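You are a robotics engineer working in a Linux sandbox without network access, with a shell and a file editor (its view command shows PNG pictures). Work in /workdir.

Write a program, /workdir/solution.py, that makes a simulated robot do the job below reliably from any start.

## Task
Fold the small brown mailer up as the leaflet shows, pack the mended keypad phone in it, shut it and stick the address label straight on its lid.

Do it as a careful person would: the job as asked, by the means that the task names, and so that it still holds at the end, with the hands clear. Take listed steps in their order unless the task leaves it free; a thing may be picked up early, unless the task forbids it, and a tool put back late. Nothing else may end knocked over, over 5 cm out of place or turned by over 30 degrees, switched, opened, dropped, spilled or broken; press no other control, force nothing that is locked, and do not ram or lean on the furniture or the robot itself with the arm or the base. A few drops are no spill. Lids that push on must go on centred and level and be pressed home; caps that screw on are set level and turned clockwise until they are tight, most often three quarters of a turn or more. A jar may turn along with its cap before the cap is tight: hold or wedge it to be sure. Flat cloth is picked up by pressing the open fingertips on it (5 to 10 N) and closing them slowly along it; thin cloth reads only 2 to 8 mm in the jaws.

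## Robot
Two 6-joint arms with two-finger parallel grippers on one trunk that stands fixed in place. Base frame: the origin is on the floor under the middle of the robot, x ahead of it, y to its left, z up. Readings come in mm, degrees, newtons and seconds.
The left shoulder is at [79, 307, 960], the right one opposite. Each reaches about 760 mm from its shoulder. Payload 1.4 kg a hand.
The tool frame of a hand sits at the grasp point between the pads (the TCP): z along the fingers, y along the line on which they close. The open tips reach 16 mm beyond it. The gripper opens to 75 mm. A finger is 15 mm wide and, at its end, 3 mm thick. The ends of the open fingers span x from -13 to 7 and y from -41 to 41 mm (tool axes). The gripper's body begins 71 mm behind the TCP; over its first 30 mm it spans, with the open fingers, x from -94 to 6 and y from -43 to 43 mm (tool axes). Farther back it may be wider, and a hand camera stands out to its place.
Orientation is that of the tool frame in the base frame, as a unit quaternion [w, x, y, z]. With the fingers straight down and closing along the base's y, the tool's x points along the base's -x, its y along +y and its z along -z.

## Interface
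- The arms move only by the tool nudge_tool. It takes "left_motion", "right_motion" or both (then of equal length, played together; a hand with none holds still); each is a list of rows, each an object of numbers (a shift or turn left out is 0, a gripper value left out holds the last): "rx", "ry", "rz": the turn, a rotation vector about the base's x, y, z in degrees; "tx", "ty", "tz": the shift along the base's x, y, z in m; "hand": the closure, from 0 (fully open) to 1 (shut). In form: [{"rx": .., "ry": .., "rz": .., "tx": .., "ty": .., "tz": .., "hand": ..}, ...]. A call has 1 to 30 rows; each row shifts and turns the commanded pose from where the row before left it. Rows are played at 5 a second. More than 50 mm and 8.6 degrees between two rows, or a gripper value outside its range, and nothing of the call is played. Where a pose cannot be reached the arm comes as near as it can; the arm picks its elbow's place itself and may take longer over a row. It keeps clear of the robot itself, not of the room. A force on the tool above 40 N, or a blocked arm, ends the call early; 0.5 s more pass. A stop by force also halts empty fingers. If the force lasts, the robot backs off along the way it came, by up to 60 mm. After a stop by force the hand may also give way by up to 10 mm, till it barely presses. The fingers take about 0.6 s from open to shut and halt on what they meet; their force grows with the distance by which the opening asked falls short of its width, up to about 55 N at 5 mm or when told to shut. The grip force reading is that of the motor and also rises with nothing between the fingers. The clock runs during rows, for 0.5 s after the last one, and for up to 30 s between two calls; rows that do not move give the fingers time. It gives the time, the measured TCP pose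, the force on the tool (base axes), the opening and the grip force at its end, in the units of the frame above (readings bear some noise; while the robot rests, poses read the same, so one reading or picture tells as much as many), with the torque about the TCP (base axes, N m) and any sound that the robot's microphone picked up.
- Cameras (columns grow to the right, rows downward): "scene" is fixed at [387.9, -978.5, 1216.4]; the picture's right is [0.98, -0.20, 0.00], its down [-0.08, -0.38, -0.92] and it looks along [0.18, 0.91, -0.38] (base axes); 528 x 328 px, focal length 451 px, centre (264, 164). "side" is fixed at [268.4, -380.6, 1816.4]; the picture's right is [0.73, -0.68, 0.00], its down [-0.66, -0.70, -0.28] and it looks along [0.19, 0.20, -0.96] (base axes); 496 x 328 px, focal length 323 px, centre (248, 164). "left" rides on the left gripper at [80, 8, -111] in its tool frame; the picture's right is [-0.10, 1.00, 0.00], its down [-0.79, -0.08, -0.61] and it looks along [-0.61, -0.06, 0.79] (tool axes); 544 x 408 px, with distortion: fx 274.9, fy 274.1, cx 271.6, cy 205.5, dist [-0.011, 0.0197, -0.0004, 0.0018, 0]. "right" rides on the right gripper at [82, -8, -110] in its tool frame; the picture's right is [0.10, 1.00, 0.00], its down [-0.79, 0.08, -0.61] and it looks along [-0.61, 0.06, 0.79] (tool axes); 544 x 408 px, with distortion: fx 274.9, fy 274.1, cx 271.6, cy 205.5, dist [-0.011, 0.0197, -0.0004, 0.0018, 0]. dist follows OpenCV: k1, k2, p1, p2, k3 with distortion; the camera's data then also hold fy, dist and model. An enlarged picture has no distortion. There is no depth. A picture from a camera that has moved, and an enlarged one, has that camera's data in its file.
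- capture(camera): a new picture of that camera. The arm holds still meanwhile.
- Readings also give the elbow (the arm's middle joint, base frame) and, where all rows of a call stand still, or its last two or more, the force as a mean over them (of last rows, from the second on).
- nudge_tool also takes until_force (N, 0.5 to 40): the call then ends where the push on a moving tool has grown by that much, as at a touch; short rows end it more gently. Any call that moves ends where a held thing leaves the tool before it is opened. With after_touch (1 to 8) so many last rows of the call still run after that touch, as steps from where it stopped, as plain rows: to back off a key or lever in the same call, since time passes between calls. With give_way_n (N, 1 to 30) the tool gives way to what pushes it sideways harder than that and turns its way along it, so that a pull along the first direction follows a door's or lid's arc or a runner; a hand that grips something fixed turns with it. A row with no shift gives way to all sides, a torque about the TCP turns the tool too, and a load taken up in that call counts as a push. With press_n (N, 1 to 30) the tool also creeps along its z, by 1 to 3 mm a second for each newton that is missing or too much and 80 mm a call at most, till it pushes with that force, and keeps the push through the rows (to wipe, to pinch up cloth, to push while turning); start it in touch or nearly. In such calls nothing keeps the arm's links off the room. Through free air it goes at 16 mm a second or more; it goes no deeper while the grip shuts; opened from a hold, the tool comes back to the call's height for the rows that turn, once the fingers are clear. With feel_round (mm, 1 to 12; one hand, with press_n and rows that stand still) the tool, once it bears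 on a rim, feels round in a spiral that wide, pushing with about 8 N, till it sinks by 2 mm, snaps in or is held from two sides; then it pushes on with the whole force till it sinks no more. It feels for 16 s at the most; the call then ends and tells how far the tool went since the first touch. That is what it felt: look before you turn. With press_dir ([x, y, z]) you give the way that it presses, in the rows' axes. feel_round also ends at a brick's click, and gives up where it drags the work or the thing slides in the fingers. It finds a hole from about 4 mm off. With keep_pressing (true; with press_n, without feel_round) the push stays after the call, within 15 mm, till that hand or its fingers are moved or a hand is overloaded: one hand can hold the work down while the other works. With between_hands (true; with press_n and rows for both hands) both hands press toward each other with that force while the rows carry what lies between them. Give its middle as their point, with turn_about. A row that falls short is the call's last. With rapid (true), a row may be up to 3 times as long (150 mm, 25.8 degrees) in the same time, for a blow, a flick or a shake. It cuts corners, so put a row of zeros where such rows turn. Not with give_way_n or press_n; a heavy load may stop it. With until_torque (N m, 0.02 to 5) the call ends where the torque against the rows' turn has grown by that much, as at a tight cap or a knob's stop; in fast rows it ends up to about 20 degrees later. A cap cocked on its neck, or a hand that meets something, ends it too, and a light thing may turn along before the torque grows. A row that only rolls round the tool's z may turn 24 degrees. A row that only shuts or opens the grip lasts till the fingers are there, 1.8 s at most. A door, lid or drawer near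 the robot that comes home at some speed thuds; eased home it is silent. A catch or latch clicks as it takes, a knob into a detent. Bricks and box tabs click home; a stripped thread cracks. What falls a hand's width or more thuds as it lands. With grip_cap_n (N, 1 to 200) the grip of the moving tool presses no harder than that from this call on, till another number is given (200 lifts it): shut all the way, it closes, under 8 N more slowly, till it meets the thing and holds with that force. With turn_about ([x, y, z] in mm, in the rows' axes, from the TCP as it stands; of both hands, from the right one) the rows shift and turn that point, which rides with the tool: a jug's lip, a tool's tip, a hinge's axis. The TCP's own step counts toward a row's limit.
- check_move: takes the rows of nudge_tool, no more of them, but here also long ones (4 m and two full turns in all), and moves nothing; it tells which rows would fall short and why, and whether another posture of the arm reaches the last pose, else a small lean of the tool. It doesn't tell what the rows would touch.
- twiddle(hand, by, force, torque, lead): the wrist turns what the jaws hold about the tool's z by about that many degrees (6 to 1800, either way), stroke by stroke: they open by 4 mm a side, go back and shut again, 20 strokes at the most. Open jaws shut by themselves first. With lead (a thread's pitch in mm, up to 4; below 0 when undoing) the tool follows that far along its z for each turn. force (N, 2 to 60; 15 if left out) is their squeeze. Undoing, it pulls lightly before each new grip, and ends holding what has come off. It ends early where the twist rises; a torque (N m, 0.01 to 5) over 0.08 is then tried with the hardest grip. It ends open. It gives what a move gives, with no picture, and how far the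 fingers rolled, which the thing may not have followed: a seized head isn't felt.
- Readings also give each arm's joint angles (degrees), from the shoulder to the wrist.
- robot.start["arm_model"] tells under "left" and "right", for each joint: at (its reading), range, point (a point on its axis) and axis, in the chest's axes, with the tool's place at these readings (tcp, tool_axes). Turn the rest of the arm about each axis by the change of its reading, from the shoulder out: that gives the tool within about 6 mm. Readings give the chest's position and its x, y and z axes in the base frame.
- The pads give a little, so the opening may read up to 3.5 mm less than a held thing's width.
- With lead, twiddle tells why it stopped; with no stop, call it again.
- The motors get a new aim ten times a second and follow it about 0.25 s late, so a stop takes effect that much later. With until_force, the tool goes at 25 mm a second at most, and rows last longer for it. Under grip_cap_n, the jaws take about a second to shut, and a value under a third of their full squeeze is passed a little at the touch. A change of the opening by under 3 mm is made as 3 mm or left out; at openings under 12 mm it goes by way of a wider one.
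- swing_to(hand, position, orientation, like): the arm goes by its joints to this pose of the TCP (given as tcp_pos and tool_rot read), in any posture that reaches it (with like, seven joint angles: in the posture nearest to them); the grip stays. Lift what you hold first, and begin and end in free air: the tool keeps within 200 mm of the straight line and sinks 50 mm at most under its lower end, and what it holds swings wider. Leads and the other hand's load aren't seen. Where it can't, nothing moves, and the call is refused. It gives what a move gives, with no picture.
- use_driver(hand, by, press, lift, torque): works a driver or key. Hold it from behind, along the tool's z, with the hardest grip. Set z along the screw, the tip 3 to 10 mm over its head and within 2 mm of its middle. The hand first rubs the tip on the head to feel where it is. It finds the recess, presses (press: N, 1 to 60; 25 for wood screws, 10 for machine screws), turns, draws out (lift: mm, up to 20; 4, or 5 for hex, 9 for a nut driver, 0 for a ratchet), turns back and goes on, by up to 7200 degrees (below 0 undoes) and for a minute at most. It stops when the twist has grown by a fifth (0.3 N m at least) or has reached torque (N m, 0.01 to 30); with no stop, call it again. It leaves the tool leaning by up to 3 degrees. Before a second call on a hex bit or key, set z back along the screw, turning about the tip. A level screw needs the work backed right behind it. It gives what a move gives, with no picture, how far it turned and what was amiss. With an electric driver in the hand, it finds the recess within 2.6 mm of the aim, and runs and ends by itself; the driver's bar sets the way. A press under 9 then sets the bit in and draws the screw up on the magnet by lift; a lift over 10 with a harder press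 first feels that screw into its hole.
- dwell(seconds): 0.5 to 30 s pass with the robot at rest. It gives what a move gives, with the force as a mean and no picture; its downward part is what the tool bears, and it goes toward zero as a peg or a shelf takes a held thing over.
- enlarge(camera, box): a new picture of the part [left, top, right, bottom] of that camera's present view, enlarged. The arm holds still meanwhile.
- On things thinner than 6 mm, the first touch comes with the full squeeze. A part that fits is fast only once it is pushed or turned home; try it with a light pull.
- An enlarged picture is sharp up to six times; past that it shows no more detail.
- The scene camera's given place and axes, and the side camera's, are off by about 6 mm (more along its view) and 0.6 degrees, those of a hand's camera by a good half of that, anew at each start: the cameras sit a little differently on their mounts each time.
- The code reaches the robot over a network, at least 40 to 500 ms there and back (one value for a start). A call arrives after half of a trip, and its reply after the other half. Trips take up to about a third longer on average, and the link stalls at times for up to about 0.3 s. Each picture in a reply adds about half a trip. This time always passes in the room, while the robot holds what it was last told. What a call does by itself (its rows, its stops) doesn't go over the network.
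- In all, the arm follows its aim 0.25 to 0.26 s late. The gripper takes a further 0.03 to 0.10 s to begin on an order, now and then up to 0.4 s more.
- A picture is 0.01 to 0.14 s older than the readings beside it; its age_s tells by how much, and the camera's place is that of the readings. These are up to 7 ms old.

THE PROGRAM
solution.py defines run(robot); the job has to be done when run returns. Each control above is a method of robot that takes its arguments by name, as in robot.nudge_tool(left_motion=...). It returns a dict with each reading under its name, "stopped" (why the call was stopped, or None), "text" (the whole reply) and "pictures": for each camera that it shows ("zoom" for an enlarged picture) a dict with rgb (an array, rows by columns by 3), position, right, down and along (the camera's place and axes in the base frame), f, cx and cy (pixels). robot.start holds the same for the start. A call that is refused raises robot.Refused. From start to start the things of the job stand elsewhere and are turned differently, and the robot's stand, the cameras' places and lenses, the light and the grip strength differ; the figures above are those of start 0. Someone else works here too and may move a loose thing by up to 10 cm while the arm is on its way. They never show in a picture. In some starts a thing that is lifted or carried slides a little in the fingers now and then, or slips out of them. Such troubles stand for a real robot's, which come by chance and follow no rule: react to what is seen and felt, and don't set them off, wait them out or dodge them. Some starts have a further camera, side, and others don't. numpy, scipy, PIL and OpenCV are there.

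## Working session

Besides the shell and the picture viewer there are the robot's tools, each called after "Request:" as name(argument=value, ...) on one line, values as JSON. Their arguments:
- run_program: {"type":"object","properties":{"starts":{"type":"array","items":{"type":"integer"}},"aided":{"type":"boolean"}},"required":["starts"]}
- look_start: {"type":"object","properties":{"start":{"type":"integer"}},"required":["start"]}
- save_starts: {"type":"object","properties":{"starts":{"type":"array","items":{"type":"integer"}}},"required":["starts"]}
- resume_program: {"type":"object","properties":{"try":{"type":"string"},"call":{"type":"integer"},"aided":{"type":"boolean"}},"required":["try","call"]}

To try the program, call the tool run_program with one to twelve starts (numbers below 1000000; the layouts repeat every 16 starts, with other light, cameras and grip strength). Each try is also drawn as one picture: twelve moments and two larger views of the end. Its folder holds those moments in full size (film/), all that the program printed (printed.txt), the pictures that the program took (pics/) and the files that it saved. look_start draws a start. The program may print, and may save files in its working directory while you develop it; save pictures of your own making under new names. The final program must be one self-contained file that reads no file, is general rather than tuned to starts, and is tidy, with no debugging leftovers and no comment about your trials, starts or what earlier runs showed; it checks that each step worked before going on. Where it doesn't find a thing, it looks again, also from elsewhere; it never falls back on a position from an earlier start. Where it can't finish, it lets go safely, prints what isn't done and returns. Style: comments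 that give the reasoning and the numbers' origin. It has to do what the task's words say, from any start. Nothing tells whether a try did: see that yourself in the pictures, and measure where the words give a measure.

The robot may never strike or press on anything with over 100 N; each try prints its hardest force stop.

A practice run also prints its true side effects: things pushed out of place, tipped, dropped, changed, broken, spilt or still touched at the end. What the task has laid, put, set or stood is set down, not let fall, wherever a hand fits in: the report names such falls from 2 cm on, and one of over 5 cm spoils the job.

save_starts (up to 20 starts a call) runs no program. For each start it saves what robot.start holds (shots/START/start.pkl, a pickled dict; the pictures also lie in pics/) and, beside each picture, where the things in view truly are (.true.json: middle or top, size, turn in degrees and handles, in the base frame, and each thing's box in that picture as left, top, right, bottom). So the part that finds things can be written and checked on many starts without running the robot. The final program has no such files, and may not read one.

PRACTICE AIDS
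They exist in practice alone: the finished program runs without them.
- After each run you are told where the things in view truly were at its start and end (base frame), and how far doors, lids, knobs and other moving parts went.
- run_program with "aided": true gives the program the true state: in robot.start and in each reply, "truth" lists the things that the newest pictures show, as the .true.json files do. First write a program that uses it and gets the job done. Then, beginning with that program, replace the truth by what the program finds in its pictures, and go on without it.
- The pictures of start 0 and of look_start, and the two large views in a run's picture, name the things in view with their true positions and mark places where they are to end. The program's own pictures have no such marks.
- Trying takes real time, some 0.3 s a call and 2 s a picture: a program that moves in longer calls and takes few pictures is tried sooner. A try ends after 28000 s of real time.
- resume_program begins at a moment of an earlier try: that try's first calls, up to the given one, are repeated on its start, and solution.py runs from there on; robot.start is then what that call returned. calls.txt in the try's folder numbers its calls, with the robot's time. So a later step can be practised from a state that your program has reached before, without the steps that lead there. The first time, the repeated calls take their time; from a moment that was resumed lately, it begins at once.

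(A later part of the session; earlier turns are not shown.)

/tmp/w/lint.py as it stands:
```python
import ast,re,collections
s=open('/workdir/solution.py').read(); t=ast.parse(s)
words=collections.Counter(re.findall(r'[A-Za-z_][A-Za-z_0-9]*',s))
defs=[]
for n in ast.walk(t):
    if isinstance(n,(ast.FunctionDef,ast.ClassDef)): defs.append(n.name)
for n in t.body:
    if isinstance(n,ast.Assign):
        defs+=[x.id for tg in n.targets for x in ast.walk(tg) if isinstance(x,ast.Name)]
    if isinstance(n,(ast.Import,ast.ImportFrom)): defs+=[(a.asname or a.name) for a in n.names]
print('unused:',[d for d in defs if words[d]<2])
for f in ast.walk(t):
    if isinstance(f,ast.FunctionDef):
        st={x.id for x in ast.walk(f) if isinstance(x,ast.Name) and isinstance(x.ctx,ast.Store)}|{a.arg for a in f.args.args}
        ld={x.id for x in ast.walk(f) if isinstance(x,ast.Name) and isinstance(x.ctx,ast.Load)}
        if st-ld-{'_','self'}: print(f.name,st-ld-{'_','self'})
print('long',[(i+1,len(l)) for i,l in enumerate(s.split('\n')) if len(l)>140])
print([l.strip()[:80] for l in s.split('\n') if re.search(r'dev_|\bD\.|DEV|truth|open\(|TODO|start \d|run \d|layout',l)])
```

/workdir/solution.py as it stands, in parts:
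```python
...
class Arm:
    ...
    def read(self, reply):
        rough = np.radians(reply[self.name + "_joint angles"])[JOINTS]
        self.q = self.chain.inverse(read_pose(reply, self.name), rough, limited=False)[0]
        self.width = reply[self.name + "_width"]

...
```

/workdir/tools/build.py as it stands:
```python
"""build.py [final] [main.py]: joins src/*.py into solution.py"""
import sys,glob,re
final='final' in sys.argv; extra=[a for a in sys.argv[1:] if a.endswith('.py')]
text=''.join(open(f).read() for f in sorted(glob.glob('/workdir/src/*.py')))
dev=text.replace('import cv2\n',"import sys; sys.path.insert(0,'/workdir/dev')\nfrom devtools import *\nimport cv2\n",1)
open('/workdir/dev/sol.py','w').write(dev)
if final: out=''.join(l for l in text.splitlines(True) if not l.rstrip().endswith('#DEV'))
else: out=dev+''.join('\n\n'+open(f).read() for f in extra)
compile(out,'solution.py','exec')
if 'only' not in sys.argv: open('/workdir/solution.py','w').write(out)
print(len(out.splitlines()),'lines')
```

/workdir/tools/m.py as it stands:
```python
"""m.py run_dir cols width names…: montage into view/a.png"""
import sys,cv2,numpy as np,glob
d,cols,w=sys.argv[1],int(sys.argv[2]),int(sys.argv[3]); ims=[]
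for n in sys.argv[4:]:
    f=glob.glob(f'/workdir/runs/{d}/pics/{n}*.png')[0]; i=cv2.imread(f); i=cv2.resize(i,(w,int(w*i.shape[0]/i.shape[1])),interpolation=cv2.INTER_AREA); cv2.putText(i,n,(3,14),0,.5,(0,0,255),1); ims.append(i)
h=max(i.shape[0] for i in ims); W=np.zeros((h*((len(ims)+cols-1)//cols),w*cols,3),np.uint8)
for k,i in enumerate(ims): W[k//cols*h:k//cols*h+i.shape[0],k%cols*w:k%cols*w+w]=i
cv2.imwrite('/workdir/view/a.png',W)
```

```bash
cd /workdir && sed -n '1335,1375p;2395,2614p' solution.py | cut -c1-175
```

```text
            return False
        self.M, misfits = calibrate_arms(self.arms, self.M, sightings)
        agreeing = [arm for (arm, *_), misfit in zip(sightings, misfits) if misfit < 3]
        if len(agreeing) >= len(sightings) - 1 and min(map(agreeing.count, self.arms.values())) >= 5:
            return True
        for arm in self.arms.values():
            arm.calibrate(UNCALIBRATED)
        return False

    def note_phone(self, phone):
        self.phone, self.blocks["phone"] = phone, (shift(phone, EZ * PHONE[2] / 2), PHONE / 2)

    def note_label(self, label):
        self.label = label
        self.blocks["feeder"] = (label @ pose(None, (0, LABEL_OUT, -FEEDER[2] / 2)), FEEDER / 2)
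        self.blocks["label"] = (label, np.r_[LABEL / 2, 1])

    def search(self, find, what, views=None):
        """What find(views) finds in the first overview, which may be given, or else in those from elsewhere."""
        for stands in OVERVIEWS:
            found = find(views or self.overview(*stands))
            if found is not None:
                return found
            views = None
        raise Lost(f"the {what} is not to be seen")

    def survey(self):
        for arm in self.arms.values():
            self.rig.anchor(arm)
        for attempt in range(4):
            try:
                self.M = self.search(find_blank, "flat mailer")[0]
                if self.calibrate(attempt):
                    break
            except Failed as failure:
                continue
        else:
            raise Lost("the arms could not be calibrated on the flat mailer")
        views = self.overview(*OVERVIEWS[0])
        self.near, self.left, foot = self.search(lambda views: find_bench(views, self.M), "leaflet", views)
        board = foot @ about((0, 0, 0), EX, LEAFLET_SLOPE) @ pose(None, (0, LEAFLET[1] / 2, -40))
            return spread_out(edge_samples(rectangle(*PHONE[:2]), 16)[0], places, TABLE + 8)

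        def clear(places):
            shapes = [(WORK_AREA, way[-1], 10)] + [(BLANK_SHAPE, p, -10) for p in way]
            return np.min([shape.distance(apply(inv(level(*p)), rim(places))) + more for shape, p, more in shapes], (0, 2))

        def unhandy(phone):
            return self.rate(self.pack, M=level(*way[-1]), phone=phone)

        here = xy_yaw(self.phone)
        now = clear(here[None])[0] - 50 * (unhandy(self.phone) > 12)
        if now >= 3:
            return None
        grid = np.meshgrid(range(0, 360, 30), np.arange(self.near + 35, 640, 15), np.arange(-50, self.left - 30, 15), indexing="ij")
        places = np.stack([*grid[1:], grid[0]], -1).reshape(-1, 3)
        # The open fingers need 20 mm beside the phone, and the gripper's body 50 beside anything tall.
        gaps = [block_gap(rim(places), block).min(1) - 40 for block in self.all_but("phone").values()]
        gaps += [rim(places)[..., 0].min(1) - self.near + 5, self.left - rim(places)[..., 1].max(1) + 5, clear(places)]
        grips = place(turned("ZX", places[:, 2], 0) @ hand_turn(-1, (5, 0, 90)), lifted(places[:, :2], TABLE))
        score = np.minimum(np.min(gaps + [3 * (posture(self.arms[-1], grips)[0] - 3)], 0), 20)
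        order = [k for k in np.argsort(np.linalg.norm(places - here, axis=1) / 60 - score) if score[k] > now + 8]
        tried = []
        for p in places[order]:
            if len(tried) < 20 and all(np.linalg.norm((p - q) * (1, 1, 2)) > 55 for q in tried):
                tried.append(p)
                spot = level(*p, TABLE)
                if self.rate(lambda: self.carry_phone(spot)) < 6 and unhandy(spot) < 8:
                    return spot
        return None

    def beyond_grip(self, phone):
        """Whether a phone lies so far out that the hand, which may only lean along it, cannot take it."""
        far = np.linalg.norm((phone[:3, 3] - self.phone_hand().chain.points[0])[:2]) > 520
        return far and self.rate(lambda: self.carry_phone(phone), phone=phone) > 12

    def draw_phone(self):
        """Draws the phone nearer under the fingertips, which may slant any way for this."""
        arm, rim = self.phone_hand(), edge_samples(rectangle(*PHONE[:2]), 16)[0]
        ways = [far * vector(-cos(a), sin(a), 0) for far in (50, 75, 100, 125) for a in (0, 25, -25, 50, -50, 75, -75)]
        for way in ways:
            points = np.vstack([apply(shift(self.phone, way * share), rim) for share in (0.5, 1)])
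            gaps = [BLANK_SHAPE.distance(apply(inv(self.M), points))] + [block_gap(points, b) for b in self.all_but("phone").values()]
            if np.min(gaps) > 4 and points[:, 1].max() < self.left and not self.beyond_grip(shift(self.phone, way)):
                break
        else:
            raise Failed("there is no room to draw the phone nearer")
        tips = apply(self.phone, PHONE[2] * EZ) + np.array([35 * EZ, 0 * EZ, way])

        def make(x):
            return inv(self.M) @ place((AHEAD @ hand_turn(arm.side, x))[:, None], tips)

        blocks, self.blocks = self.blocks, self.all_but("phone")
        try:
            _, start, end = self.best(arm, make, [0, 35, 0], [35, 25, 70], 0)[0]
        finally:
            self.blocks = blocks
        yield
        self.hold(Hold(arm, start, 0, SLIDE_N))
        self.via(arm, [self.M @ end], force=SLIDE_N * (SLIDE_MU * unit(way) - EZ))
        self.go(arm, [arm.pose()] * 2, 0, [-SLIDE_N / 2 * EZ, 0 * EZ], rest=0)
        self.unhold(arm)
        self.note_phone(self.search(find_phone, "phone"))


# ---------------------------------------------------------------------------------------------------- the job
ESSENTIAL = ("prop_back", "lift_side", "roll_side", "pack", "shut_lid", "press_lid")  # what follows makes no sense without these


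class Job(Stager):
    def __init__(self, robot):
        super().__init__(robot)
        self.tries, self.slides = Counter(), Counter()
        self.packed, self.dabbed, self.label_offset = False, False, None
        self.peeled = None  # the numbers of label_grip, once the label is off its feeder

    def to_do(self):
        """The steps that the mailer still needs, in order: method, arguments and most tries."""
        a = self.angles
        if not self.packed and self.beyond_grip(self.phone):
            yield "draw_phone", (), 4
        if not (self.latched(-1) or self.latched(1)):
            if a["back"] < 22:
                for name in ("Lin", "Rin", "front"):
                    if a[name] < (20 if name == "front" else 17):
                        yield "pinch", (name,), 7
                if a["front"] < 30:
                    yield "lift_front", (), 4
                yield "prop_back", (), 4
            ears = [a[letter + ear] for letter in "LR" for ear in ("fear", "bear")]
            if max(ears) < 45:
                if a["back"] < 62:
                    yield "raise_back", (), 3
                if a["front"] < 72:
                    yield "raise_front", (), 3
        for side in (1, -1):
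            for wall in ("back", "front"):
                if a[LETTER[side] + wall[0] + "ear"] < 70 and not self.latched(side):
                    yield "fold_ear", (side, wall), 3
        for side in (-1, 1):
            if not self.latched(side):
                if a[LETTER[side] + "wing"] > 14:
                    yield "flatten_wing", (side,), 3
                if self.flap(side) < 16:
                    yield "pinch", (LETTER[side] + "in",), 10
                if a[LETTER[side] + "out"] < 25 and self.flap(side) < 85:
                    yield "lift_side", (side,), 4
                yield "roll_side", (side,), 5
        if not self.packed:
            yield "pack", (), 4
        if not lid_down(a):
            for side in (1, -1):
                if a[LETTER[side] + "wing"] < 78:  # it would land on the side wall
                    yield "fold_wing", (side,), 2 if a[LETTER[side] + "wing"] > 70 else 4
            if a["tuck"] < 42:
                yield "fold_tuck", (), 3
            yield "shut_lid", (), 5
        elif not self.shut():
            yield "press_lid", (), 6
        if self.label_offset is None:
            yield "stick_label", (), 6
        elif not self.dabbed:
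            yield "dab", (), 3

    def advance(self):
        """Does one thing toward the first step that is open. False if none is left that may be tried."""
        for name, arguments, most in self.to_do():
            if self.tries[name, arguments] < most:
                break
            if name in ESSENTIAL:
                return False
        else:
            return False

        def step():
            return getattr(self, name)(*arguments)

        goal = self.station(step) if self.slides[name, arguments] < 6 and name != "dab" else None
        if not self.packed and self.tries["carry_phone"] < 5:
            spot = self.phone_place([xy_yaw(self.M)] if goal is None else self.way(goal, ["phone"])[0])
            if spot is not None:
                self.tries["carry_phone"] += 1
                list(self.carry_phone(spot))
                return True
        if goal is not None:
            self.slides[name, arguments] += 1
            way, leeway = self.way(goal)
            if (leeway > -5 or self.rate(step) == np.inf) and np.linalg.norm((way[-1] - way[0]) * (1, 1, 3)) > 15:
                self.slide(way)
                return True
        self.tries[name, arguments] += 1
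        list(step())
        return True

    def withdraw(self):
        """After a step that went wrong: no more load, fingers open, hands up. A stop also halts the fingers."""
        for arm in self.arms.values():
            if arm.pose()[2, 3] < TABLE + 215:
                labelling = self.peeled is not None and arm.width < 5 and arm.pose()[2, 3] > TABLE + LID_TOP + 35
                opening = 0 if labelling else min(OPEN, arm.width + 25)  # a label in the air is not let go
                for _ in range(4):
                    try:
                        self.go(arm, [arm.pose()] * 3, opening, cap=20, rest=0)
                        self.via(arm, [shift(arm.goal, 45 * EZ - 30 * arm.goal[:3, 2])], step=12, rest=0)
                        break
                    except Failed:
                        continue

    def take_stock(self, everything):
        """Looks at the mailer and at what is in it and on it; after a mishap, for the other things as well."""
        views = self.look()
        if not self.packed:
            seen = find_phone(views)
            if everything or (seen is not None and np.linalg.norm(seen[:2, 3] - self.phone[:2, 3]) > 25):
                with suppress(Lost):  # the lid may hide it; the hand looks again before it takes it
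                    self.note_phone(self.search(find_phone, "phone"))
            corners = apply(inv(self.M) @ self.phone, lifted(rectangle(*PHONE[:2])))
            self.packed = self.latched(-1) and self.latched(1) and (np.abs(corners[:, :2]) < (88, 55)).all()
            if self.packed:
                self.blocks = self.all_but("phone")
        if self.tries["stick_label", ()] and self.label_offset is None:
            self.label_offset = self.label_on_lid(views)
            if self.label_offset is None:
                with suppress(Lost):  # then it is still on the finger
                    self.note_label(self.search(find_label, "label"))
                    self.peeled = None
        self.park()

    def finish(self):
        """A whole job takes some 35 rounds."""
        mishaps = 0
        for _ in range(120):
            try:
                self.take_stock(mishaps > 0)
                if not self.advance():
                    return
                mishaps = 0
            except Failed as failure:
                mishaps += 1
                if isinstance(failure, Lost) or mishaps == 8:
                    raise
                print(f"Looking again: {str(failure).partition(' (the readings')[0]}")
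                self.withdraw()

    def report(self):
        undone = {"the mailer is not folded up": not (self.latched(-1) and self.latched(1)),
                  "the phone is not packed": not self.packed, "the lid is not shut": not self.shut(),
                  "the label is not on the lid": self.label_offset is None,
                  "the label is askew": self.label_offset is not None and abs(self.label_offset[2]) > 8}
        print("Not done: " + ", ".join(text for text in undone if undone[text]) if any(undone.values()) else "Done.")


def run(robot):
    job = Job(robot)
    try:
        job.survey()
        job.finish()
    except (Failed, robot.Refused) as failure:
        print(f"Giving up: {failure}")
        job.withdraw()
    job.report()
```

```bash
cd /workdir && python3 tools/m.py 092_start4813 4 400 263_left 268_left 275_left 278_left 282_left 286_left 296_left 298_left
```

```text
(no output)
```

View /workdir/view/a.png

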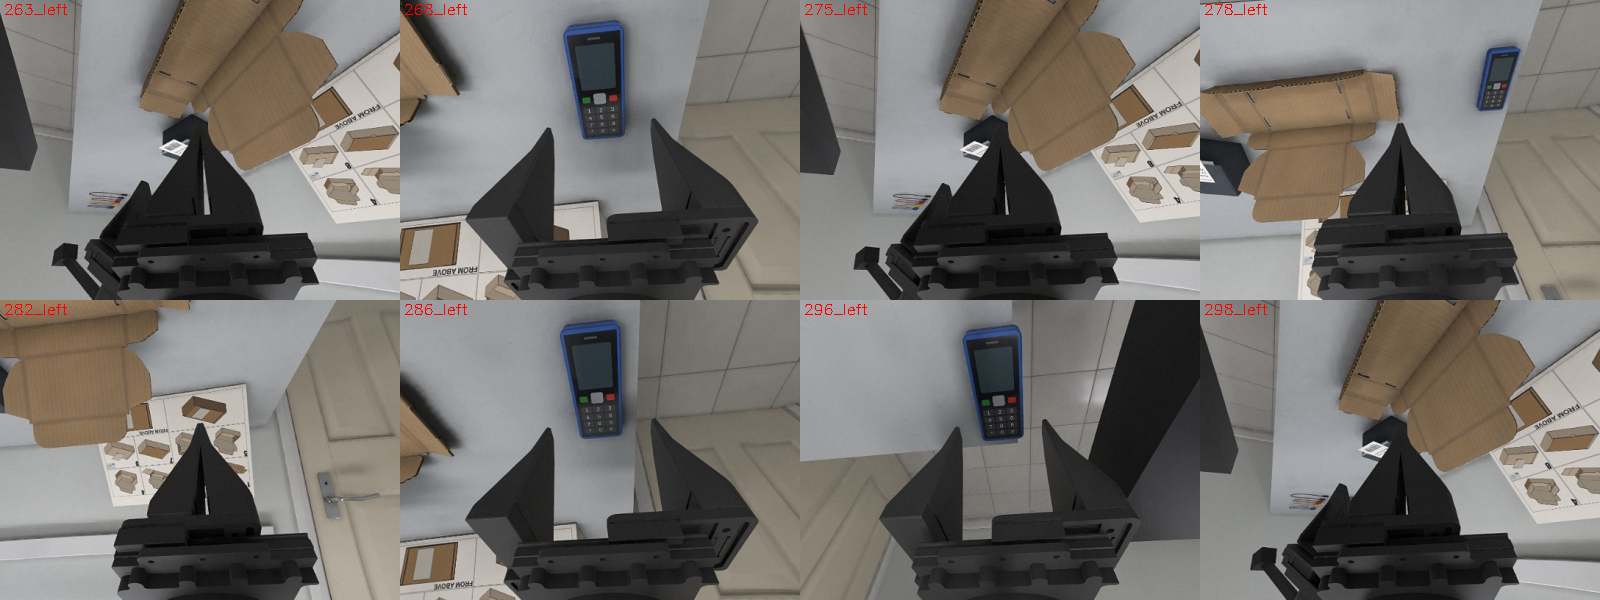

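```bash
cd /workdir && cmp solution.py runs/092_start4813/solution.py && echo same_as_tested; sed -n 1,95p solution.py | cut -c1-170; echo ...; grep -nE "open\(|np\.load|pickle|imwrite|imread|truth|#DEV|TODO|XXX|debug" solution.py; echo '--- prints'; grep -n "print(" solution.py | cut -c1-140; echo '--- trial words'; grep -nEi "(#|\"\"\").*\b(trial|tries showed|earlier run|start [0-9]|layout|practice|observed|measured in)\b" solution.py | cut -c1-170; echo '--- unused except names'; python3 - <<'E'
import ast
t=ast.parse(open('/workdir/solution.py').read())
for n in ast.walk(t):
    if isinstance(n,ast.ExceptHandler) and n.name and not any(isinstance(m,ast.Name) and m.id==n.name for m in ast.walk(n)): print('except',n.lineno,n.name)
    if isinstance(n,ast.FunctionDef):
        st={m.id:m.lineno for m in ast.walk(n) if isinstance(m,ast.Name) and isinstance(m.ctx,ast.Store)}
        ld={m.id for m in ast.walk(n) if isinstance(m,ast.Name) and isinstance(m.ctx,ast.Load)}
        u=[(k,v) for k,v in st.items() if k not in ld and k!='_']
        if u: print(n.name,u)
    if isinstance(n,ast.Pass): print('pass',n.lineno)
E
```

```text
same_as_tested
"""Fold the mailer, pack the phone, shut the lid and stick the address label on it.

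The hand cameras first find the flat blank, whose known outline also calibrates both arms. From then on the
program goes round one loop: look at the mailer (its place and the angle of every crease), pick the first step of
the leaflet that is not yet done, plan it against a model of arms, card and surroundings, and do it. So every step
is checked by the next look, and repeated where it did not take.

Units are mm, degrees and N. A pose is a 4x4 matrix. The mailer's frame has its origin in the middle of the base's
upper face, X to the right wall, Y to the back wall and Z up. "side" is +1 for right and -1 for left.
"""
from collections import Counter, namedtuple
from contextlib import suppress
from copy import copy

import cv2
import numpy as np
from scipy.optimize import least_squares
from scipy.spatial import cKDTree
from scipy.spatial.transform import Rotation

RAD = np.pi / 180
EX, EY, EZ = np.eye(3)
TABLE = 740.0  # height of the bench, as the fixed cameras see it; the calibration refers both arms to it
TRUNK = 162.0  # the x of the robot's front
CARD = 3.0  # thickness of the card


class Failed(Exception):
    """A step cannot be planned, or did not go as planned."""


class Stopped(Failed):
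    """The robot has ended a move early."""


class Lost(Failed):
    """A thing is not found, though it was looked for from several places."""


# ---------------------------------------------------------------------------------------------------- geometry
def unit(v):
    v = np.asarray(v, float)
    return v / (np.linalg.norm(v, axis=-1, keepdims=True) + 1e-12)


def sin(degrees):
    return np.sin(np.radians(degrees))


def cos(degrees):
    return np.cos(np.radians(degrees))


def wrap(degrees):
    return (degrees + 180) % 360 - 180


def from_rotvec(v):
    return cv2.Rodrigues(np.asarray(v, float))[0]


def rot(axis, degrees):
    return from_rotvec(unit(axis) * degrees * RAD)


def turned(order, *degrees):
    """Turns about the named axes, each riding on those before it. Takes whole arrays of angles."""
    angles = np.stack(np.broadcast_arrays(*degrees), -1)
    turns = Rotation.from_euler(order, angles.reshape(-1, len(order)), degrees=True)
    return turns.as_matrix().reshape(angles.shape[:-1] + (3, 3))


def vector(*parts):
    return np.stack(np.broadcast_arrays(*parts), -1).astype(float)


def pose(R=None, p=(0, 0, 0)):
    T = np.eye(4)
    T[:3, 3] = p
    if R is not None:
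        T[:3, :3] = R
    return T


def level(x, y, yaw, z=TABLE + CARD):
    """Pose of something that lies level; by default at the height of the mailer's frame."""
    return pose(rot(EZ, yaw), (x, y, z))


def spread_out(points, places, z):
    """The points of a thing at each of many places (x, y, yaw)."""
    return points @ np.swapaxes(turned("ZX", places[..., 2], 0), -1, -2) + lifted(places[..., None, :2], z)


def xy_yaw(T):
...
--- prints
2595:                print(f"Looking again: {str(failure).partition(' (the readings')[0]}")
2603:        print("Not done: " + ", ".join(text for text in undone if undone[text]) if any(undone.values()) else "Done.")
2612:        print(f"Giving up: {failure}")
--- trial words
187:# The cut of the blank, measured in pictures taken from straight above: its right half, from the thumb notch in the
979:# Sizes as measured in calibrated pictures; the leaflet is an A3 board that leans back on a stand.
--- unused except names
except 513 refusal
except 1369 failure
```

```bash
cd /workdir && sed -n '508,518p;1364,1372p' solution.py && grep -n "as refusal" -A3 src/*.py | cut -c1-160; grep -n "except Failed as failure" -A2 src/*.py | cut -c1-160
```

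```text
        arm.command = arm.chain.forward(arm.command_q)
        x, y, z, w = Rotation.from_matrix(arm.command[:3, :3]).as_quat().tolist()
        try:
            self.call("swing_to", hand=arm.name, position=arm.command[:3, 3].tolist(), orientation=[w, x, y, z],
                      like=np.insert(np.degrees(arm.command_q), 2, 0).tolist())
        except self.robot.Refused as refusal:
            arm.restart(self.call("dwell", seconds=0.5))
            return
        arm.offset, arm.adrift = np.zeros(6), False
        arm.doubt[:, 0], arm.doubt[:, :, 0], arm.doubt[:, 0, 0] = 0, 0, (0.15 * RAD) ** 2

        for attempt in range(4):
            try:
                self.M = self.search(find_blank, "flat mailer")[0]
                if self.calibrate(attempt):
                    break
            except Failed as failure:
                continue
        else:
            raise Lost("the arms could not be calibrated on the flat mailer")
src/30_arm.py:250:        except self.robot.Refused as refusal:
src/30_arm.py-251-            dev_log("  swing refused", refusal)  #DEV
src/30_arm.py-252-            arm.restart(self.call("dwell", seconds=0.5))
src/30_arm.py-253-            return
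src/70_survey.py:96:            except Failed as failure:
src/70_survey.py-97-                dev_log("  FAILED", failure)  #DEV
src/70_survey.py-98-                continue
--
src/90_job.py:141:            except Failed as failure:
src/90_job.py-142-                dev_log("  FAILED", failure)  #DEV
src/90_job.py-143-                mishaps += 1
```

```bash
cd /workdir && sed -i '250s/ as refusal//;251s/, refusal)/)/' src/30_arm.py && sed -i '96s/ as failure//;97s/"  FAILED", failure/"  survey failed"/' src/70_survey.py && python3 tools/build.py final && python3 /tmp/w/lint.py; diff /tmp/final_v4.py solution.py; python3 -m py_compile solution.py && echo compiles
```

```text
2614 lines
unused: ['run']
long []
[]
513c513
<         except self.robot.Refused as refusal:
---
>         except self.robot.Refused:
1369c1369
<             except Failed as failure:
---
>             except Failed:
compiles
```

Request:
run_program(starts=[6400,6402,6403,6404,6405,6406,6407,6408,6409,6411,6413,6415], aided=false)

```text
start 6400: the program ran to its end; ended at 1554 s after 588 calls; force stops 0; side effects: none; picture: runs/093_start6400/film.png
truly, at the start (base frame, mm): small brown mailer middle [400.0, -111.0, 741.0], turned -90.0 degrees; mended keypad phone middle [604.0, 136.0, 748.0], turned -133.0 degrees; small brown mailer inside top [404.0, -111.0, 743.0], turned -90.0 degrees; address label middle [486.0, -431.0, 815.0], turned -94.0 degrees; label feeder middle [524.0, -433.0, 777.0], turned -94.0 degrees; small brown mailer right inner wall middle [400.0, -283.0, 741.0], turned to 0.0 degrees (shut 90.0, open 0.0); small brown mailer right front ear middle [323.0, -224.0, 741.0], turned to -0.0 degrees (shut 90.0, open 0.0); small brown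 mailer left inner wall middle [400.0, 61.0, 741.0], turned to 0.0 degrees (shut 90.0, open 0.0); small brown mailer right wall top middle [400.0, -256.0, 741.0], turned to 0.0 degrees (shut 90.0, open 0.0); small brown mailer right outer wall middle [400.0, -228.0, 741.0], turned to 0.0 degrees (shut 90.0, open 0.0); small brown mailer left wall top middle [400.0, 34.0, 741.0], turned to 0.0 degrees (shut 90.0, open 0.0)
truly, at the end (base frame, mm): small brown mailer middle [403.0, -42.0, 741.0], turned -97.0 degrees; mended keypad phone middle [399.0, -37.0, 751.0], turned 84.0 degrees; small brown mailer inside top [407.0, -42.0, 743.0], turned -97.0 degrees; address label middle [404.0, -62.0, 789.0], turned -97.0 degrees; small brown mailer right wall top middle [392.0, -131.0, 790.0], turned to 81.9 degrees (shut 90.0, open 0.0); small brown mailer right front ear middle [361.0, -127.0, 764.0], turned to 89.5 degrees (shut 90.0, open 0.0); small brown mailer right outer wall middle [391.0, -135.0, 766.0], turned to 89.5 degrees (shut 90.0, open 0.0); label feeder middle [524.0, -433.0, 777.0], turned -94.0 degrees; small brown mailer right inner wall middle [392.0, -128.0, 767.0], turned to 97.2 degrees (shut 90.0, open 0.0); small brown mailer right lid wing middle [392.0, -123.0, 770.0], turned to 88.7 degrees (shut 90.0, open 0.0); small brown mailer right back ear middle [422.0, -135.0, 764.0], turned to 89.5 degrees (shut 90.0, open 0.0); small brown mailer left wall top middle [414.0, 48.0, 790.0], turned to 78.3 degrees (shut 90.0, open 0.0); small brown mailer left front ear middle [383.0, 51.0, 764.0], turned to 89.5 degrees (shut 90.0, open 0.0); small brown mailer left outer wall middle [414.0, 51.0, 766.0], turned to 89.5 degrees (shut 90.0, open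 0.0); small brown mailer left inner wall middle [413.0, 44.0, 767.0], turned to 100.7 degrees (shut 90.0, open 0.0); small brown mailer left lid wing middle [413.0, 40.0, 770.0], turned to 88.7 degrees (shut 90.0, open 0.0)
truly, parts that move: small brown mailer right inner wall turns from 90 (shut) to 0 (open) degrees: 0 at the start, 0 to 99.4 on the way, 97.2 at the end; small brown mailer right front ear turns from 90 (shut) to 0 (open) degrees: -0 at the start, -6.6 to 145.2 on the way, 89.5 at the end; small brown mailer left inner wall turns from 90 (shut) to 0 (open) degrees: 0 at the start, 0 to 129 on the way, 100.7 at the end; small brown mailer right wall top turns from 90 (shut) to 0 (open) degrees: 0 at the start, -0.4 to 97.5 on the way, 81.9 at the end; small brown mailer right outer wall turns from 90 (shut) to 0 (open) degrees: 0 at the start, -0.1 to 90.8 on the way, 89.5 at the end; small brown mailer left wall top turns from 90 (shut) to 0 (open) degrees: 0 at the start, -0.1 to 80 on the way, 78.3 at the end; small brown mailer front wall turns from 90 (shut) to 0 (open) degrees: 0 at the start, 0 to 137.7 on the way, 89.3 at the end; small brown mailer right back ear turns from 90 (shut) to 0 (open) degrees: 0 at the start, 0 to 141.8 on the way, 89.5 at the end
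Done.

start 6402: the program ran to its end; ended at 1472 s after 637 calls; force stops 0; side effects: none; picture: runs/093_start6402/film.png
truly, at the start (base frame, mm): small brown mailer middle [384.0, 17.0, 741.0], turned 117.0 degrees; mended keypad phone middle [402.0, 242.0, 748.0], turned -157.0 degrees; small brown mailer inside top [380.0, 15.0, 743.0], turned 117.0 degrees; address label middle [354.0, -321.0, 815.0], turned -101.0 degrees; small brown mailer right wall top middle [319.0, 146.0, 741.0], turned to 0.0 degrees (shut 90.0, open 0.0); small brown mailer right inner wall middle [307.0, 170.0, 741.0], turned to 0.0 degrees (shut 90.0, open 0.0); small brown mailer right front ear middle [402.0, 153.0, 741.0], turned to -0.0 degrees (shut 90.0, open 0.0); small brown mailer right outer wall middle [331.0, 122.0, 741.0], turned to 0.0 degrees (shut 90.0, open 0.0); small brown mailer right back ear middle [264.0, 84.0, 741.0], turned to 0.0 degrees (shut 90.0, open 0.0); small brown mailer front wall middle [453.0, 52.0, 741.0], turned to 0.0 degrees (shut 90.0, open 0.0); small brown mailer left lid wing middle [289.0, -142.0, 741.0], turned to 0.0 degrees (shut 90.0, open 0.0); small brown mailer left back ear middle [366.0, -119.0, 741.0], turned to 0.0 degrees (shut 90.0, open 0.0); small brown mailer lid middle [246.0, -52.0, 741.0], turned to -0.0 degrees (shut 90.0, open 0.0); small brown mailer back wall middle [314.0, -18.0, 741.0], turned to -0.0 degrees (shut 90.0, open 0.0); small brown mailer tuck flap middle [181.0, -85.0, 741.0], turned to -0.0 degrees (shut 90.0, open 0.0); small brown mailer right lid wing middle [200.0, 36.0, 741.0], turned to 0.0 degrees (shut 90.0, open 0.0)
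truly, at the end (base frame, mm): small brown mailer middle [411.0, 66.0, 741.0], turned -82.0 degrees; mended keypad phone middle [218.0, -96.0, 748.0], turned -90.0 degrees; small brown mailer inside top [415.0, 67.0, 743.0], turned -82.0 degrees; address label middle [354.0, -321.0, 815.0], turned -101.0 degrees; label feeder middle [391.0, -328.0, 777.0], turned -101.0 degrees; small brown mailer left lid wing middle [453.0, 172.0, 843.0], turned to -1.4 degrees (shut 90.0, open 0.0); small brown mailer left wall top middle [398.0, 155.0, 790.0], turned to 78.4 degrees (shut 90.0, open 0.0); small brown mailer left front ear middle [368.0, 151.0, 765.0], turned to 89.5 degrees (shut 90.0, open 0.0); small brown mailer left outer wall middle [398.0, 159.0, 766.0], turned to 89.5 degrees (shut 90.0, open 0.0); small brown mailer left inner wall middle [399.0, 152.0, 767.0], turned to 100.6 degrees (shut 90.0, open 0.0); small brown mailer left back ear middle [429.0, 160.0, 765.0], turned to 89.5 degrees (shut 90.0, open 0.0); small brown mailer tuck flap middle [468.0, 74.0, 915.0], turned to 0.1 degrees (shut 90.0, open 0.0); small brown mailer right wall top middle [424.0, -23.0, 790.0], turned to 80.7 degrees (shut 90.0, open 0.0); small brown mailer right lid wing middle [480.0, -24.0, 843.0], turned to 0.0 degrees (shut 90.0, open 0.0); small brown mailer right front ear middle [393.0, -27.0, 765.0], turned to 89.5 degrees (shut 90.0, open 0.0); small brown mailer lid middle [467.0, 74.0, 842.0], turned to -0.7 degrees (shut 90.0, open 0.0)
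truly, parts that move: small brown mailer right wall top turns from 90 (shut) to 0 (open) degrees: 0 at the start, -0.2 to 94.8 on the way, 80.7 at the end; small brown mailer right inner wall turns from 90 (shut) to 0 (open) degrees: 0 at the start, 0 to 106.8 on the way, 98.3 at the end; small brown mailer right front ear turns from 90 (shut) to 0 (open) degrees: -0 at the start, -13 to 152.2 on the way, 89.5 at the end; small brown mailer right outer wall turns from 90 (shut) to 0 (open) degrees: 0 at the start, -0.1 to 90.8 on the way, 89.5 at the end; small brown mailer right back ear turns from 90 (shut) to 0 (open) degrees: 0 at the start, 0 to 144.8 on the way, 89.5 at the end; small brown mailer front wall turns from 90 (shut) to 0 (open) degrees: 0 at the start, 0 to 140.7 on the way, 89.2 at the end; small brown mailer left lid wing turns from 90 (shut) to 0 (open) degrees: 0 at the start, -5.3 to 2 on the way, -1.4 at the end; small brown mailer left back ear turns from 90 (shut) to 0 (open) degrees: 0 at the start, -0.4 to 141.5 on the way, 89.5 at the end
Looking again: no room for the right hand (trunk)
Looking again: no room for the right hand (trunk)
Looking again: no room for the right hand (trunk)
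Looking again: no room for the right hand (tuck)
Not done: the phone is not packed, the lid is not shut, the label is not on the lid

start 6403: the program ran to its end; ended at 1579 s after 656 calls; force stops 2, the hardest at 40 N; side effects: none; picture: runs/093_start6403/film.png
truly, at the start (base frame, mm): small brown mailer middle [346.0, -104.0, 741.0], turned 108.0 degrees; mended keypad phone middle [341.0, 186.0, 748.0], turned 172.0 degrees; small brown mailer inside top [343.0, -105.0, 743.0], turned 108.0 degrees; address label middle [389.0, -367.0, 815.0], turned -98.0 degrees; small brown mailer right inner wall middle [294.0, 60.0, 741.0], turned to 0.0 degrees (shut 90.0, open 0.0); small brown mailer right wall top middle [302.0, 34.0, 741.0], turned to 0.0 degrees (shut 90.0, open 0.0); small brown mailer right outer wall middle [310.0, 8.0, 741.0], turned to -0.0 degrees (shut 90.0, open 0.0); small brown mailer right front ear middle [385.0, 27.0, 741.0], turned to -0.0 degrees (shut 90.0, open 0.0); small brown mailer left back ear middle [308.0, -235.0, 741.0], turned to 0.0 degrees (shut 90.0, open 0.0); small brown mailer right back ear middle [239.0, -20.0, 741.0], turned to 0.0 degrees (shut 90.0, open 0.0); small brown mailer left lid wing middle [228.0, -246.0, 741.0], turned to 0.0 degrees (shut 90.0, open 0.0); small brown mailer left outer wall middle [383.0, -216.0, 741.0], turned to -0.0 degrees (shut 90.0, open 0.0); small brown mailer left wall top middle [391.0, -242.0, 741.0], turned to 0.0 degrees (shut 90.0, open 0.0); small brown mailer left inner wall middle [399.0, -267.0, 741.0], turned to 0.0 degrees (shut 90.0, open 0.0); label feeder middle [427.0, -372.0, 777.0], turned -98.0 degrees; small brown mailer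 back wall middle [272.0, -128.0, 741.0], turned to -0.0 degrees (shut 90.0, open 0.0)
truly, at the end (base frame, mm): small brown mailer middle [426.0, 44.0, 741.0], turned -87.0 degrees; mended keypad phone middle [421.0, 39.0, 751.0], turned 93.0 degrees; address label middle [428.0, 26.0, 789.0], turned -88.0 degrees; label feeder middle [427.0, -372.0, 777.0], turned -98.0 degrees; small brown mailer left wall top middle [421.0, 134.0, 790.0], turned to 77.5 degrees (shut 90.0, open 0.0); small brown mailer left front ear middle [390.0, 132.0, 765.0], turned to 89.5 degrees (shut 90.0, open 0.0); small brown mailer left outer wall middle [421.0, 137.0, 766.0], turned to 89.6 degrees (shut 90.0, open 0.0); small brown mailer left inner wall middle [421.0, 130.0, 767.0], turned to 101.4 degrees (shut 90.0, open 0.0); small brown mailer left lid wing middle [421.0, 126.0, 770.0], turned to 88.7 degrees (shut 90.0, open 0.0); small brown mailer left back ear middle [451.0, 135.0, 764.0], turned to 89.5 degrees (shut 90.0, open 0.0); small brown mailer right wall top middle [430.0, -46.0, 790.0], turned to 81.5 degrees (shut 90.0, open 0.0); small brown mailer right front ear middle [399.0, -48.0, 765.0], turned to 89.5 degrees (shut 90.0, open 0.0); small brown mailer right outer wall middle [430.0, -50.0, 766.0], turned to 89.5 degrees (shut 90.0, open 0.0); small brown mailer right inner wall middle [430.0, -42.0, 767.0], turned to 97.6 degrees (shut 90.0, open 0.0); small brown mailer right lid wing middle [430.0, -38.0, 770.0], turned to 88.7 degrees (shut 90.0, open 0.0); small brown mailer right back ear middle [460.0, -45.0, 764.0], turned to 89.5 degrees (shut 90.0, open 0.0)
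truly, parts that move: small brown mailer right inner wall turns from 90 (shut) to 0 (open) degrees: 0 at the start, 0 to 104.8 on the way, 97.6 at the end; small brown mailer right wall top turns from 90 (shut) to 0 (open) degrees: 0 at the start, -0.5 to 99 on the way, 81.5 at the end; small brown mailer right outer wall turns from 90 (shut) to 0 (open) degrees: -0 at the start, -0.1 to 90.8 on the way, 89.5 at the end; small brown mailer right front ear turns from 90 (shut) to 0 (open) degrees: -0 at the start, -3.9 to 140.8 on the way, 89.5 at the end; small brown mailer left back ear turns from 90 (shut) to 0 (open) degrees: 0 at the start, 0 to 144.1 on the way, 89.5 at the end; small brown mailer right back ear turns from 90 (shut) to 0 (open) degrees: 0 at the start, 0 to 141.6 on the way, 89.5 at the end; small brown mailer left lid wing turns from 90 (shut) to 0 (open) degrees: 0 at the start, -6.8 to 145.8 on the way, 88.7 at the end; small brown mailer left outer wall turns from 90 (shut) to 0 (open) degrees: -0 at the start, -0.1 to 90.6 on the way, 89.6 at the end
Looking again: stopped in row 2 (left hand): the force on the tool passed its limit at 40 N
Looking again: stopped in row 7 (left hand): the force on the tool passed its limit at 40 N
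Done.

start 6404: the program ran to its end; ended at 1534 s after 597 calls; force stops 0; side effects: none; picture: runs/093_start6404/film.png
truly, at the start (base frame, mm): small brown mailer middle [448.0, 99.0, 741.0], turned -96.0 degrees; mended keypad phone middle [606.0, 297.0, 748.0], turned 140.0 degrees; small brown mailer inside top [452.0, 98.0, 743.0], turned -96.0 degrees; address label middle [496.0, -250.0, 815.0], turned -121.0 degrees; label feeder middle [529.0, -270.0, 777.0], turned -121.0 degrees; small brown mailer left front ear middle [383.0, 219.0, 741.0], turned to -0.0 degrees (shut 90.0, open 0.0); small brown mailer left inner wall middle [465.0, 269.0, 741.0], turned to 0.0 degrees (shut 90.0, open 0.0); small brown mailer left wall top middle [462.0, 243.0, 741.0], turned to 0.0 degrees (shut 90.0, open 0.0); small brown mailer left outer wall middle [460.0, 216.0, 741.0], turned to 0.0 degrees (shut 90.0, open 0.0); small brown mailer right inner wall middle [431.0, -72.0, 741.0], turned to 0.0 degrees (shut 90.0, open 0.0)
truly, at the end (base frame, mm): small brown mailer middle [396.0, 3.0, 741.0], turned -84.0 degrees; mended keypad phone middle [394.0, 10.0, 751.0], turned 96.0 degrees; small brown mailer inside top [400.0, 3.0, 743.0], turned -84.0 degrees; address label middle [399.0, -16.0, 789.0], turned -85.0 degrees; label feeder middle [529.0, -270.0, 777.0], turned -121.0 degrees; small brown mailer left wall top middle [386.0, 92.0, 790.0], turned to 81.0 degrees (shut 90.0, open 0.0); small brown mailer right wall top middle [405.0, -87.0, 790.0], turned to 79.6 degrees (shut 90.0, open 0.0); small brown mailer right front ear middle [374.0, -90.0, 765.0], turned to 89.5 degrees (shut 90.0, open 0.0); small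 brown mailer left front ear middle [355.0, 89.0, 765.0], turned to 89.5 degrees (shut 90.0, open 0.0); small brown mailer left outer wall middle [386.0, 96.0, 766.0], turned to 89.5 degrees (shut 90.0, open 0.0); small brown mailer left inner wall middle [387.0, 89.0, 767.0], turned to 98.1 degrees (shut 90.0, open 0.0); small brown mailer right outer wall middle [405.0, -90.0, 766.0], turned to 89.5 degrees (shut 90.0, open 0.0); small brown mailer left lid wing middle [387.0, 85.0, 770.0], turned to 88.7 degrees (shut 90.0, open 0.0); small brown mailer right inner wall middle [405.0, -83.0, 767.0], turned to 99.4 degrees (shut 90.0, open 0.0); small brown mailer left back ear middle [416.0, 95.0, 764.0], turned to 89.5 degrees (shut 90.0, open 0.0); small brown mailer right lid wing middle [404.0, -79.0, 770.0], turned to 88.7 degrees (shut 90.0, open 0.0)
truly, parts that move: small brown mailer left front ear turns from 90 (shut) to 0 (open) degrees: -0 at the start, -7.5 to 151.8 on the way, 89.5 at the end; small brown mailer left inner wall turns from 90 (shut) to 0 (open) degrees: 0 at the start, 0 to 125.5 on the way, 98.1 at the end; small brown mailer left wall top turns from 90 (shut) to 0 (open) degrees: 0 at the start, -0.1 to 83 on the way, 81 at the end; small brown mailer left outer wall turns from 90 (shut) to 0 (open) degrees: 0 at the start, -0.1 to 90.6 on the way, 89.5 at the end; small brown mailer right inner wall turns from 90 (shut) to 0 (open) degrees: 0 at the start, -0.1 to 133 on the way, 99.4 at the end; small brown mailer front wall turns from 90 (shut) to 0 (open) degrees: 0 at the start, 0 to 138.1 on the way, 89.2 at the end; small brown mailer right front ear turns from 90 (shut) to 0 (open) degrees: -0 at the start, -7.5 to 151.7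 on the way, 89.5 at the end; small brown mailer right wall top turns from 90 (shut) to 0 (open) degrees: 0 at the start, 0 to 81.3 on the way, 79.6 at the end
Done.

start 6405: the program ran to its end; ended at 1382 s after 567 calls; force stops 0; side effects: none; picture: runs/093_start6405/film.png
truly, at the start (base frame, mm): small brown mailer middle [496.0, -34.0, 741.0], turned -54.0 degrees; mended keypad phone middle [360.0, 221.0, 748.0], turned 146.0 degrees; small brown mailer inside top [500.0, -32.0, 743.0], turned -54.0 degrees; address label middle [480.0, -381.0, 815.0], turned -72.0 degrees; small brown mailer left inner wall middle [395.0, 104.0, 741.0], turned to 0.0 degrees (shut 90.0, open 0.0); small brown mailer left wall top middle [411.0, 83.0, 741.0], turned to 0.0 degrees (shut 90.0, open 0.0); small brown mailer left front ear middle [368.0, 12.0, 741.0], turned to -0.0 degrees (shut 90.0, open 0.0); small brown mailer left outer wall middle [427.0, 61.0, 741.0], turned to 0.0 degrees (shut 90.0, open 0.0); small brown mailer left back ear middle [491.0, 103.0, 741.0], turned to 0.0 degrees (shut 90.0, open 0.0); small brown mailer front wall middle [434.0, -80.0, 741.0], turned to 0.0 degrees (shut 90.0, open 0.0); small brown mailer left lid wing middle [564.0, 138.0, 741.0], turned to 0.0 degrees (shut 90.0, open 0.0); small brown mailer back wall middle [559.0, 12.0, 741.0], turned to -0.0 degrees (shut 90.0, open 0.0); label feeder middle [516.0, -370.0, 777.0], turned -72.0 degrees; small brown mailer lid middle [621.0, 57.0, 741.0], turned to -0.0 degrees (shut 90.0, open 0.0); small brown mailer right front ear middle [501.0, -171.0, 741.0], turned to -0.0 degrees (shut 90.0, open 0.0); small brown mailer right outer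 wall middle [566.0, -129.0, 741.0], turned to 0.0 degrees (shut 90.0, open 0.0)
truly, at the end (base frame, mm): small brown mailer middle [414.0, -18.0, 741.0], turned -83.0 degrees; mended keypad phone middle [409.0, -17.0, 751.0], turned 97.0 degrees; small brown mailer inside top [418.0, -18.0, 743.0], turned -83.0 degrees; address label middle [419.0, -39.0, 789.0], turned -83.0 degrees; label feeder middle [516.0, -370.0, 777.0], turned -72.0 degrees; small brown mailer right wall top middle [425.0, -108.0, 790.0], turned to 82.6 degrees (shut 90.0, open 0.0); small brown mailer left wall top middle [404.0, 71.0, 790.0], turned to 76.7 degrees (shut 90.0, open 0.0); small brown mailer right front ear middle [394.0, -111.0, 765.0], turned to 89.5 degrees (shut 90.0, open 0.0); small brown mailer left front ear middle [373.0, 68.0, 765.0], turned to 89.5 degrees (shut 90.0, open 0.0); small brown mailer right outer wall middle [426.0, -111.0, 766.0], turned to 89.5 degrees (shut 90.0, open 0.0); small brown mailer left outer wall middle [403.0, 75.0, 766.0], turned to 89.6 degrees (shut 90.0, open 0.0); small brown mailer right inner wall middle [425.0, -104.0, 767.0], turned to 96.4 degrees (shut 90.0, open 0.0); small brown mailer left inner wall middle [404.0, 68.0, 768.0], turned to 102.2 degrees (shut 90.0, open 0.0); small brown mailer right lid wing middle [424.0, -100.0, 770.0], turned to 88.7 degrees (shut 90.0, open 0.0); small brown mailer left lid wing middle [404.0, 64.0, 770.0], turned to 88.7 degrees (shut 90.0, open 0.0); small brown mailer left back ear middle [434.0, 75.0, 764.0], turned to 89.5 degrees (shut 90.0, open 0.0)
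truly, parts that move: small brown mailer left inner wall turns from 90 (shut) to 0 (open) degrees: 0 at the start, 0 to 128.6 on the way, 102.2 at the end; small brown mailer left wall top turns from 90 (shut) to 0 (open) degrees: 0 at the start, -0.1 to 79.6 on the way, 76.7 at the end; small brown mailer left front ear turns from 90 (shut) to 0 (open) degrees: -0 at the start, -6.2 to 148 on the way, 89.5 at the end; small brown mailer left outer wall turns from 90 (shut) to 0 (open) degrees: 0 at the start, -0.1 to 90.6 on the way, 89.6 at the end; small brown mailer left back ear turns from 90 (shut) to 0 (open) degrees: 0 at the start, 0 to 145.1 on the way, 89.5 at the end; small brown mailer front wall turns from 90 (shut) to 0 (open) degrees: 0 at the start, 0 to 137.5 on the way, 89.2 at the end; small brown mailer left lid wing turns from 90 (shut) to 0 (open) degrees: 0 at the start, -11.6 to 144.5 on the way, 88.7 at the end; small brown mailer back wall turns from 90 (shut) to 0 (open) degrees: -0 at the start, -0 to 129.2 on the way, 91.3 at the end
Looking again: the phone is not in the hand
Done.

start 6406: the program ran to its end; ended at 1239 s after 563 calls; force stops 0; side effects: none; picture: runs/093_start6406/film.png
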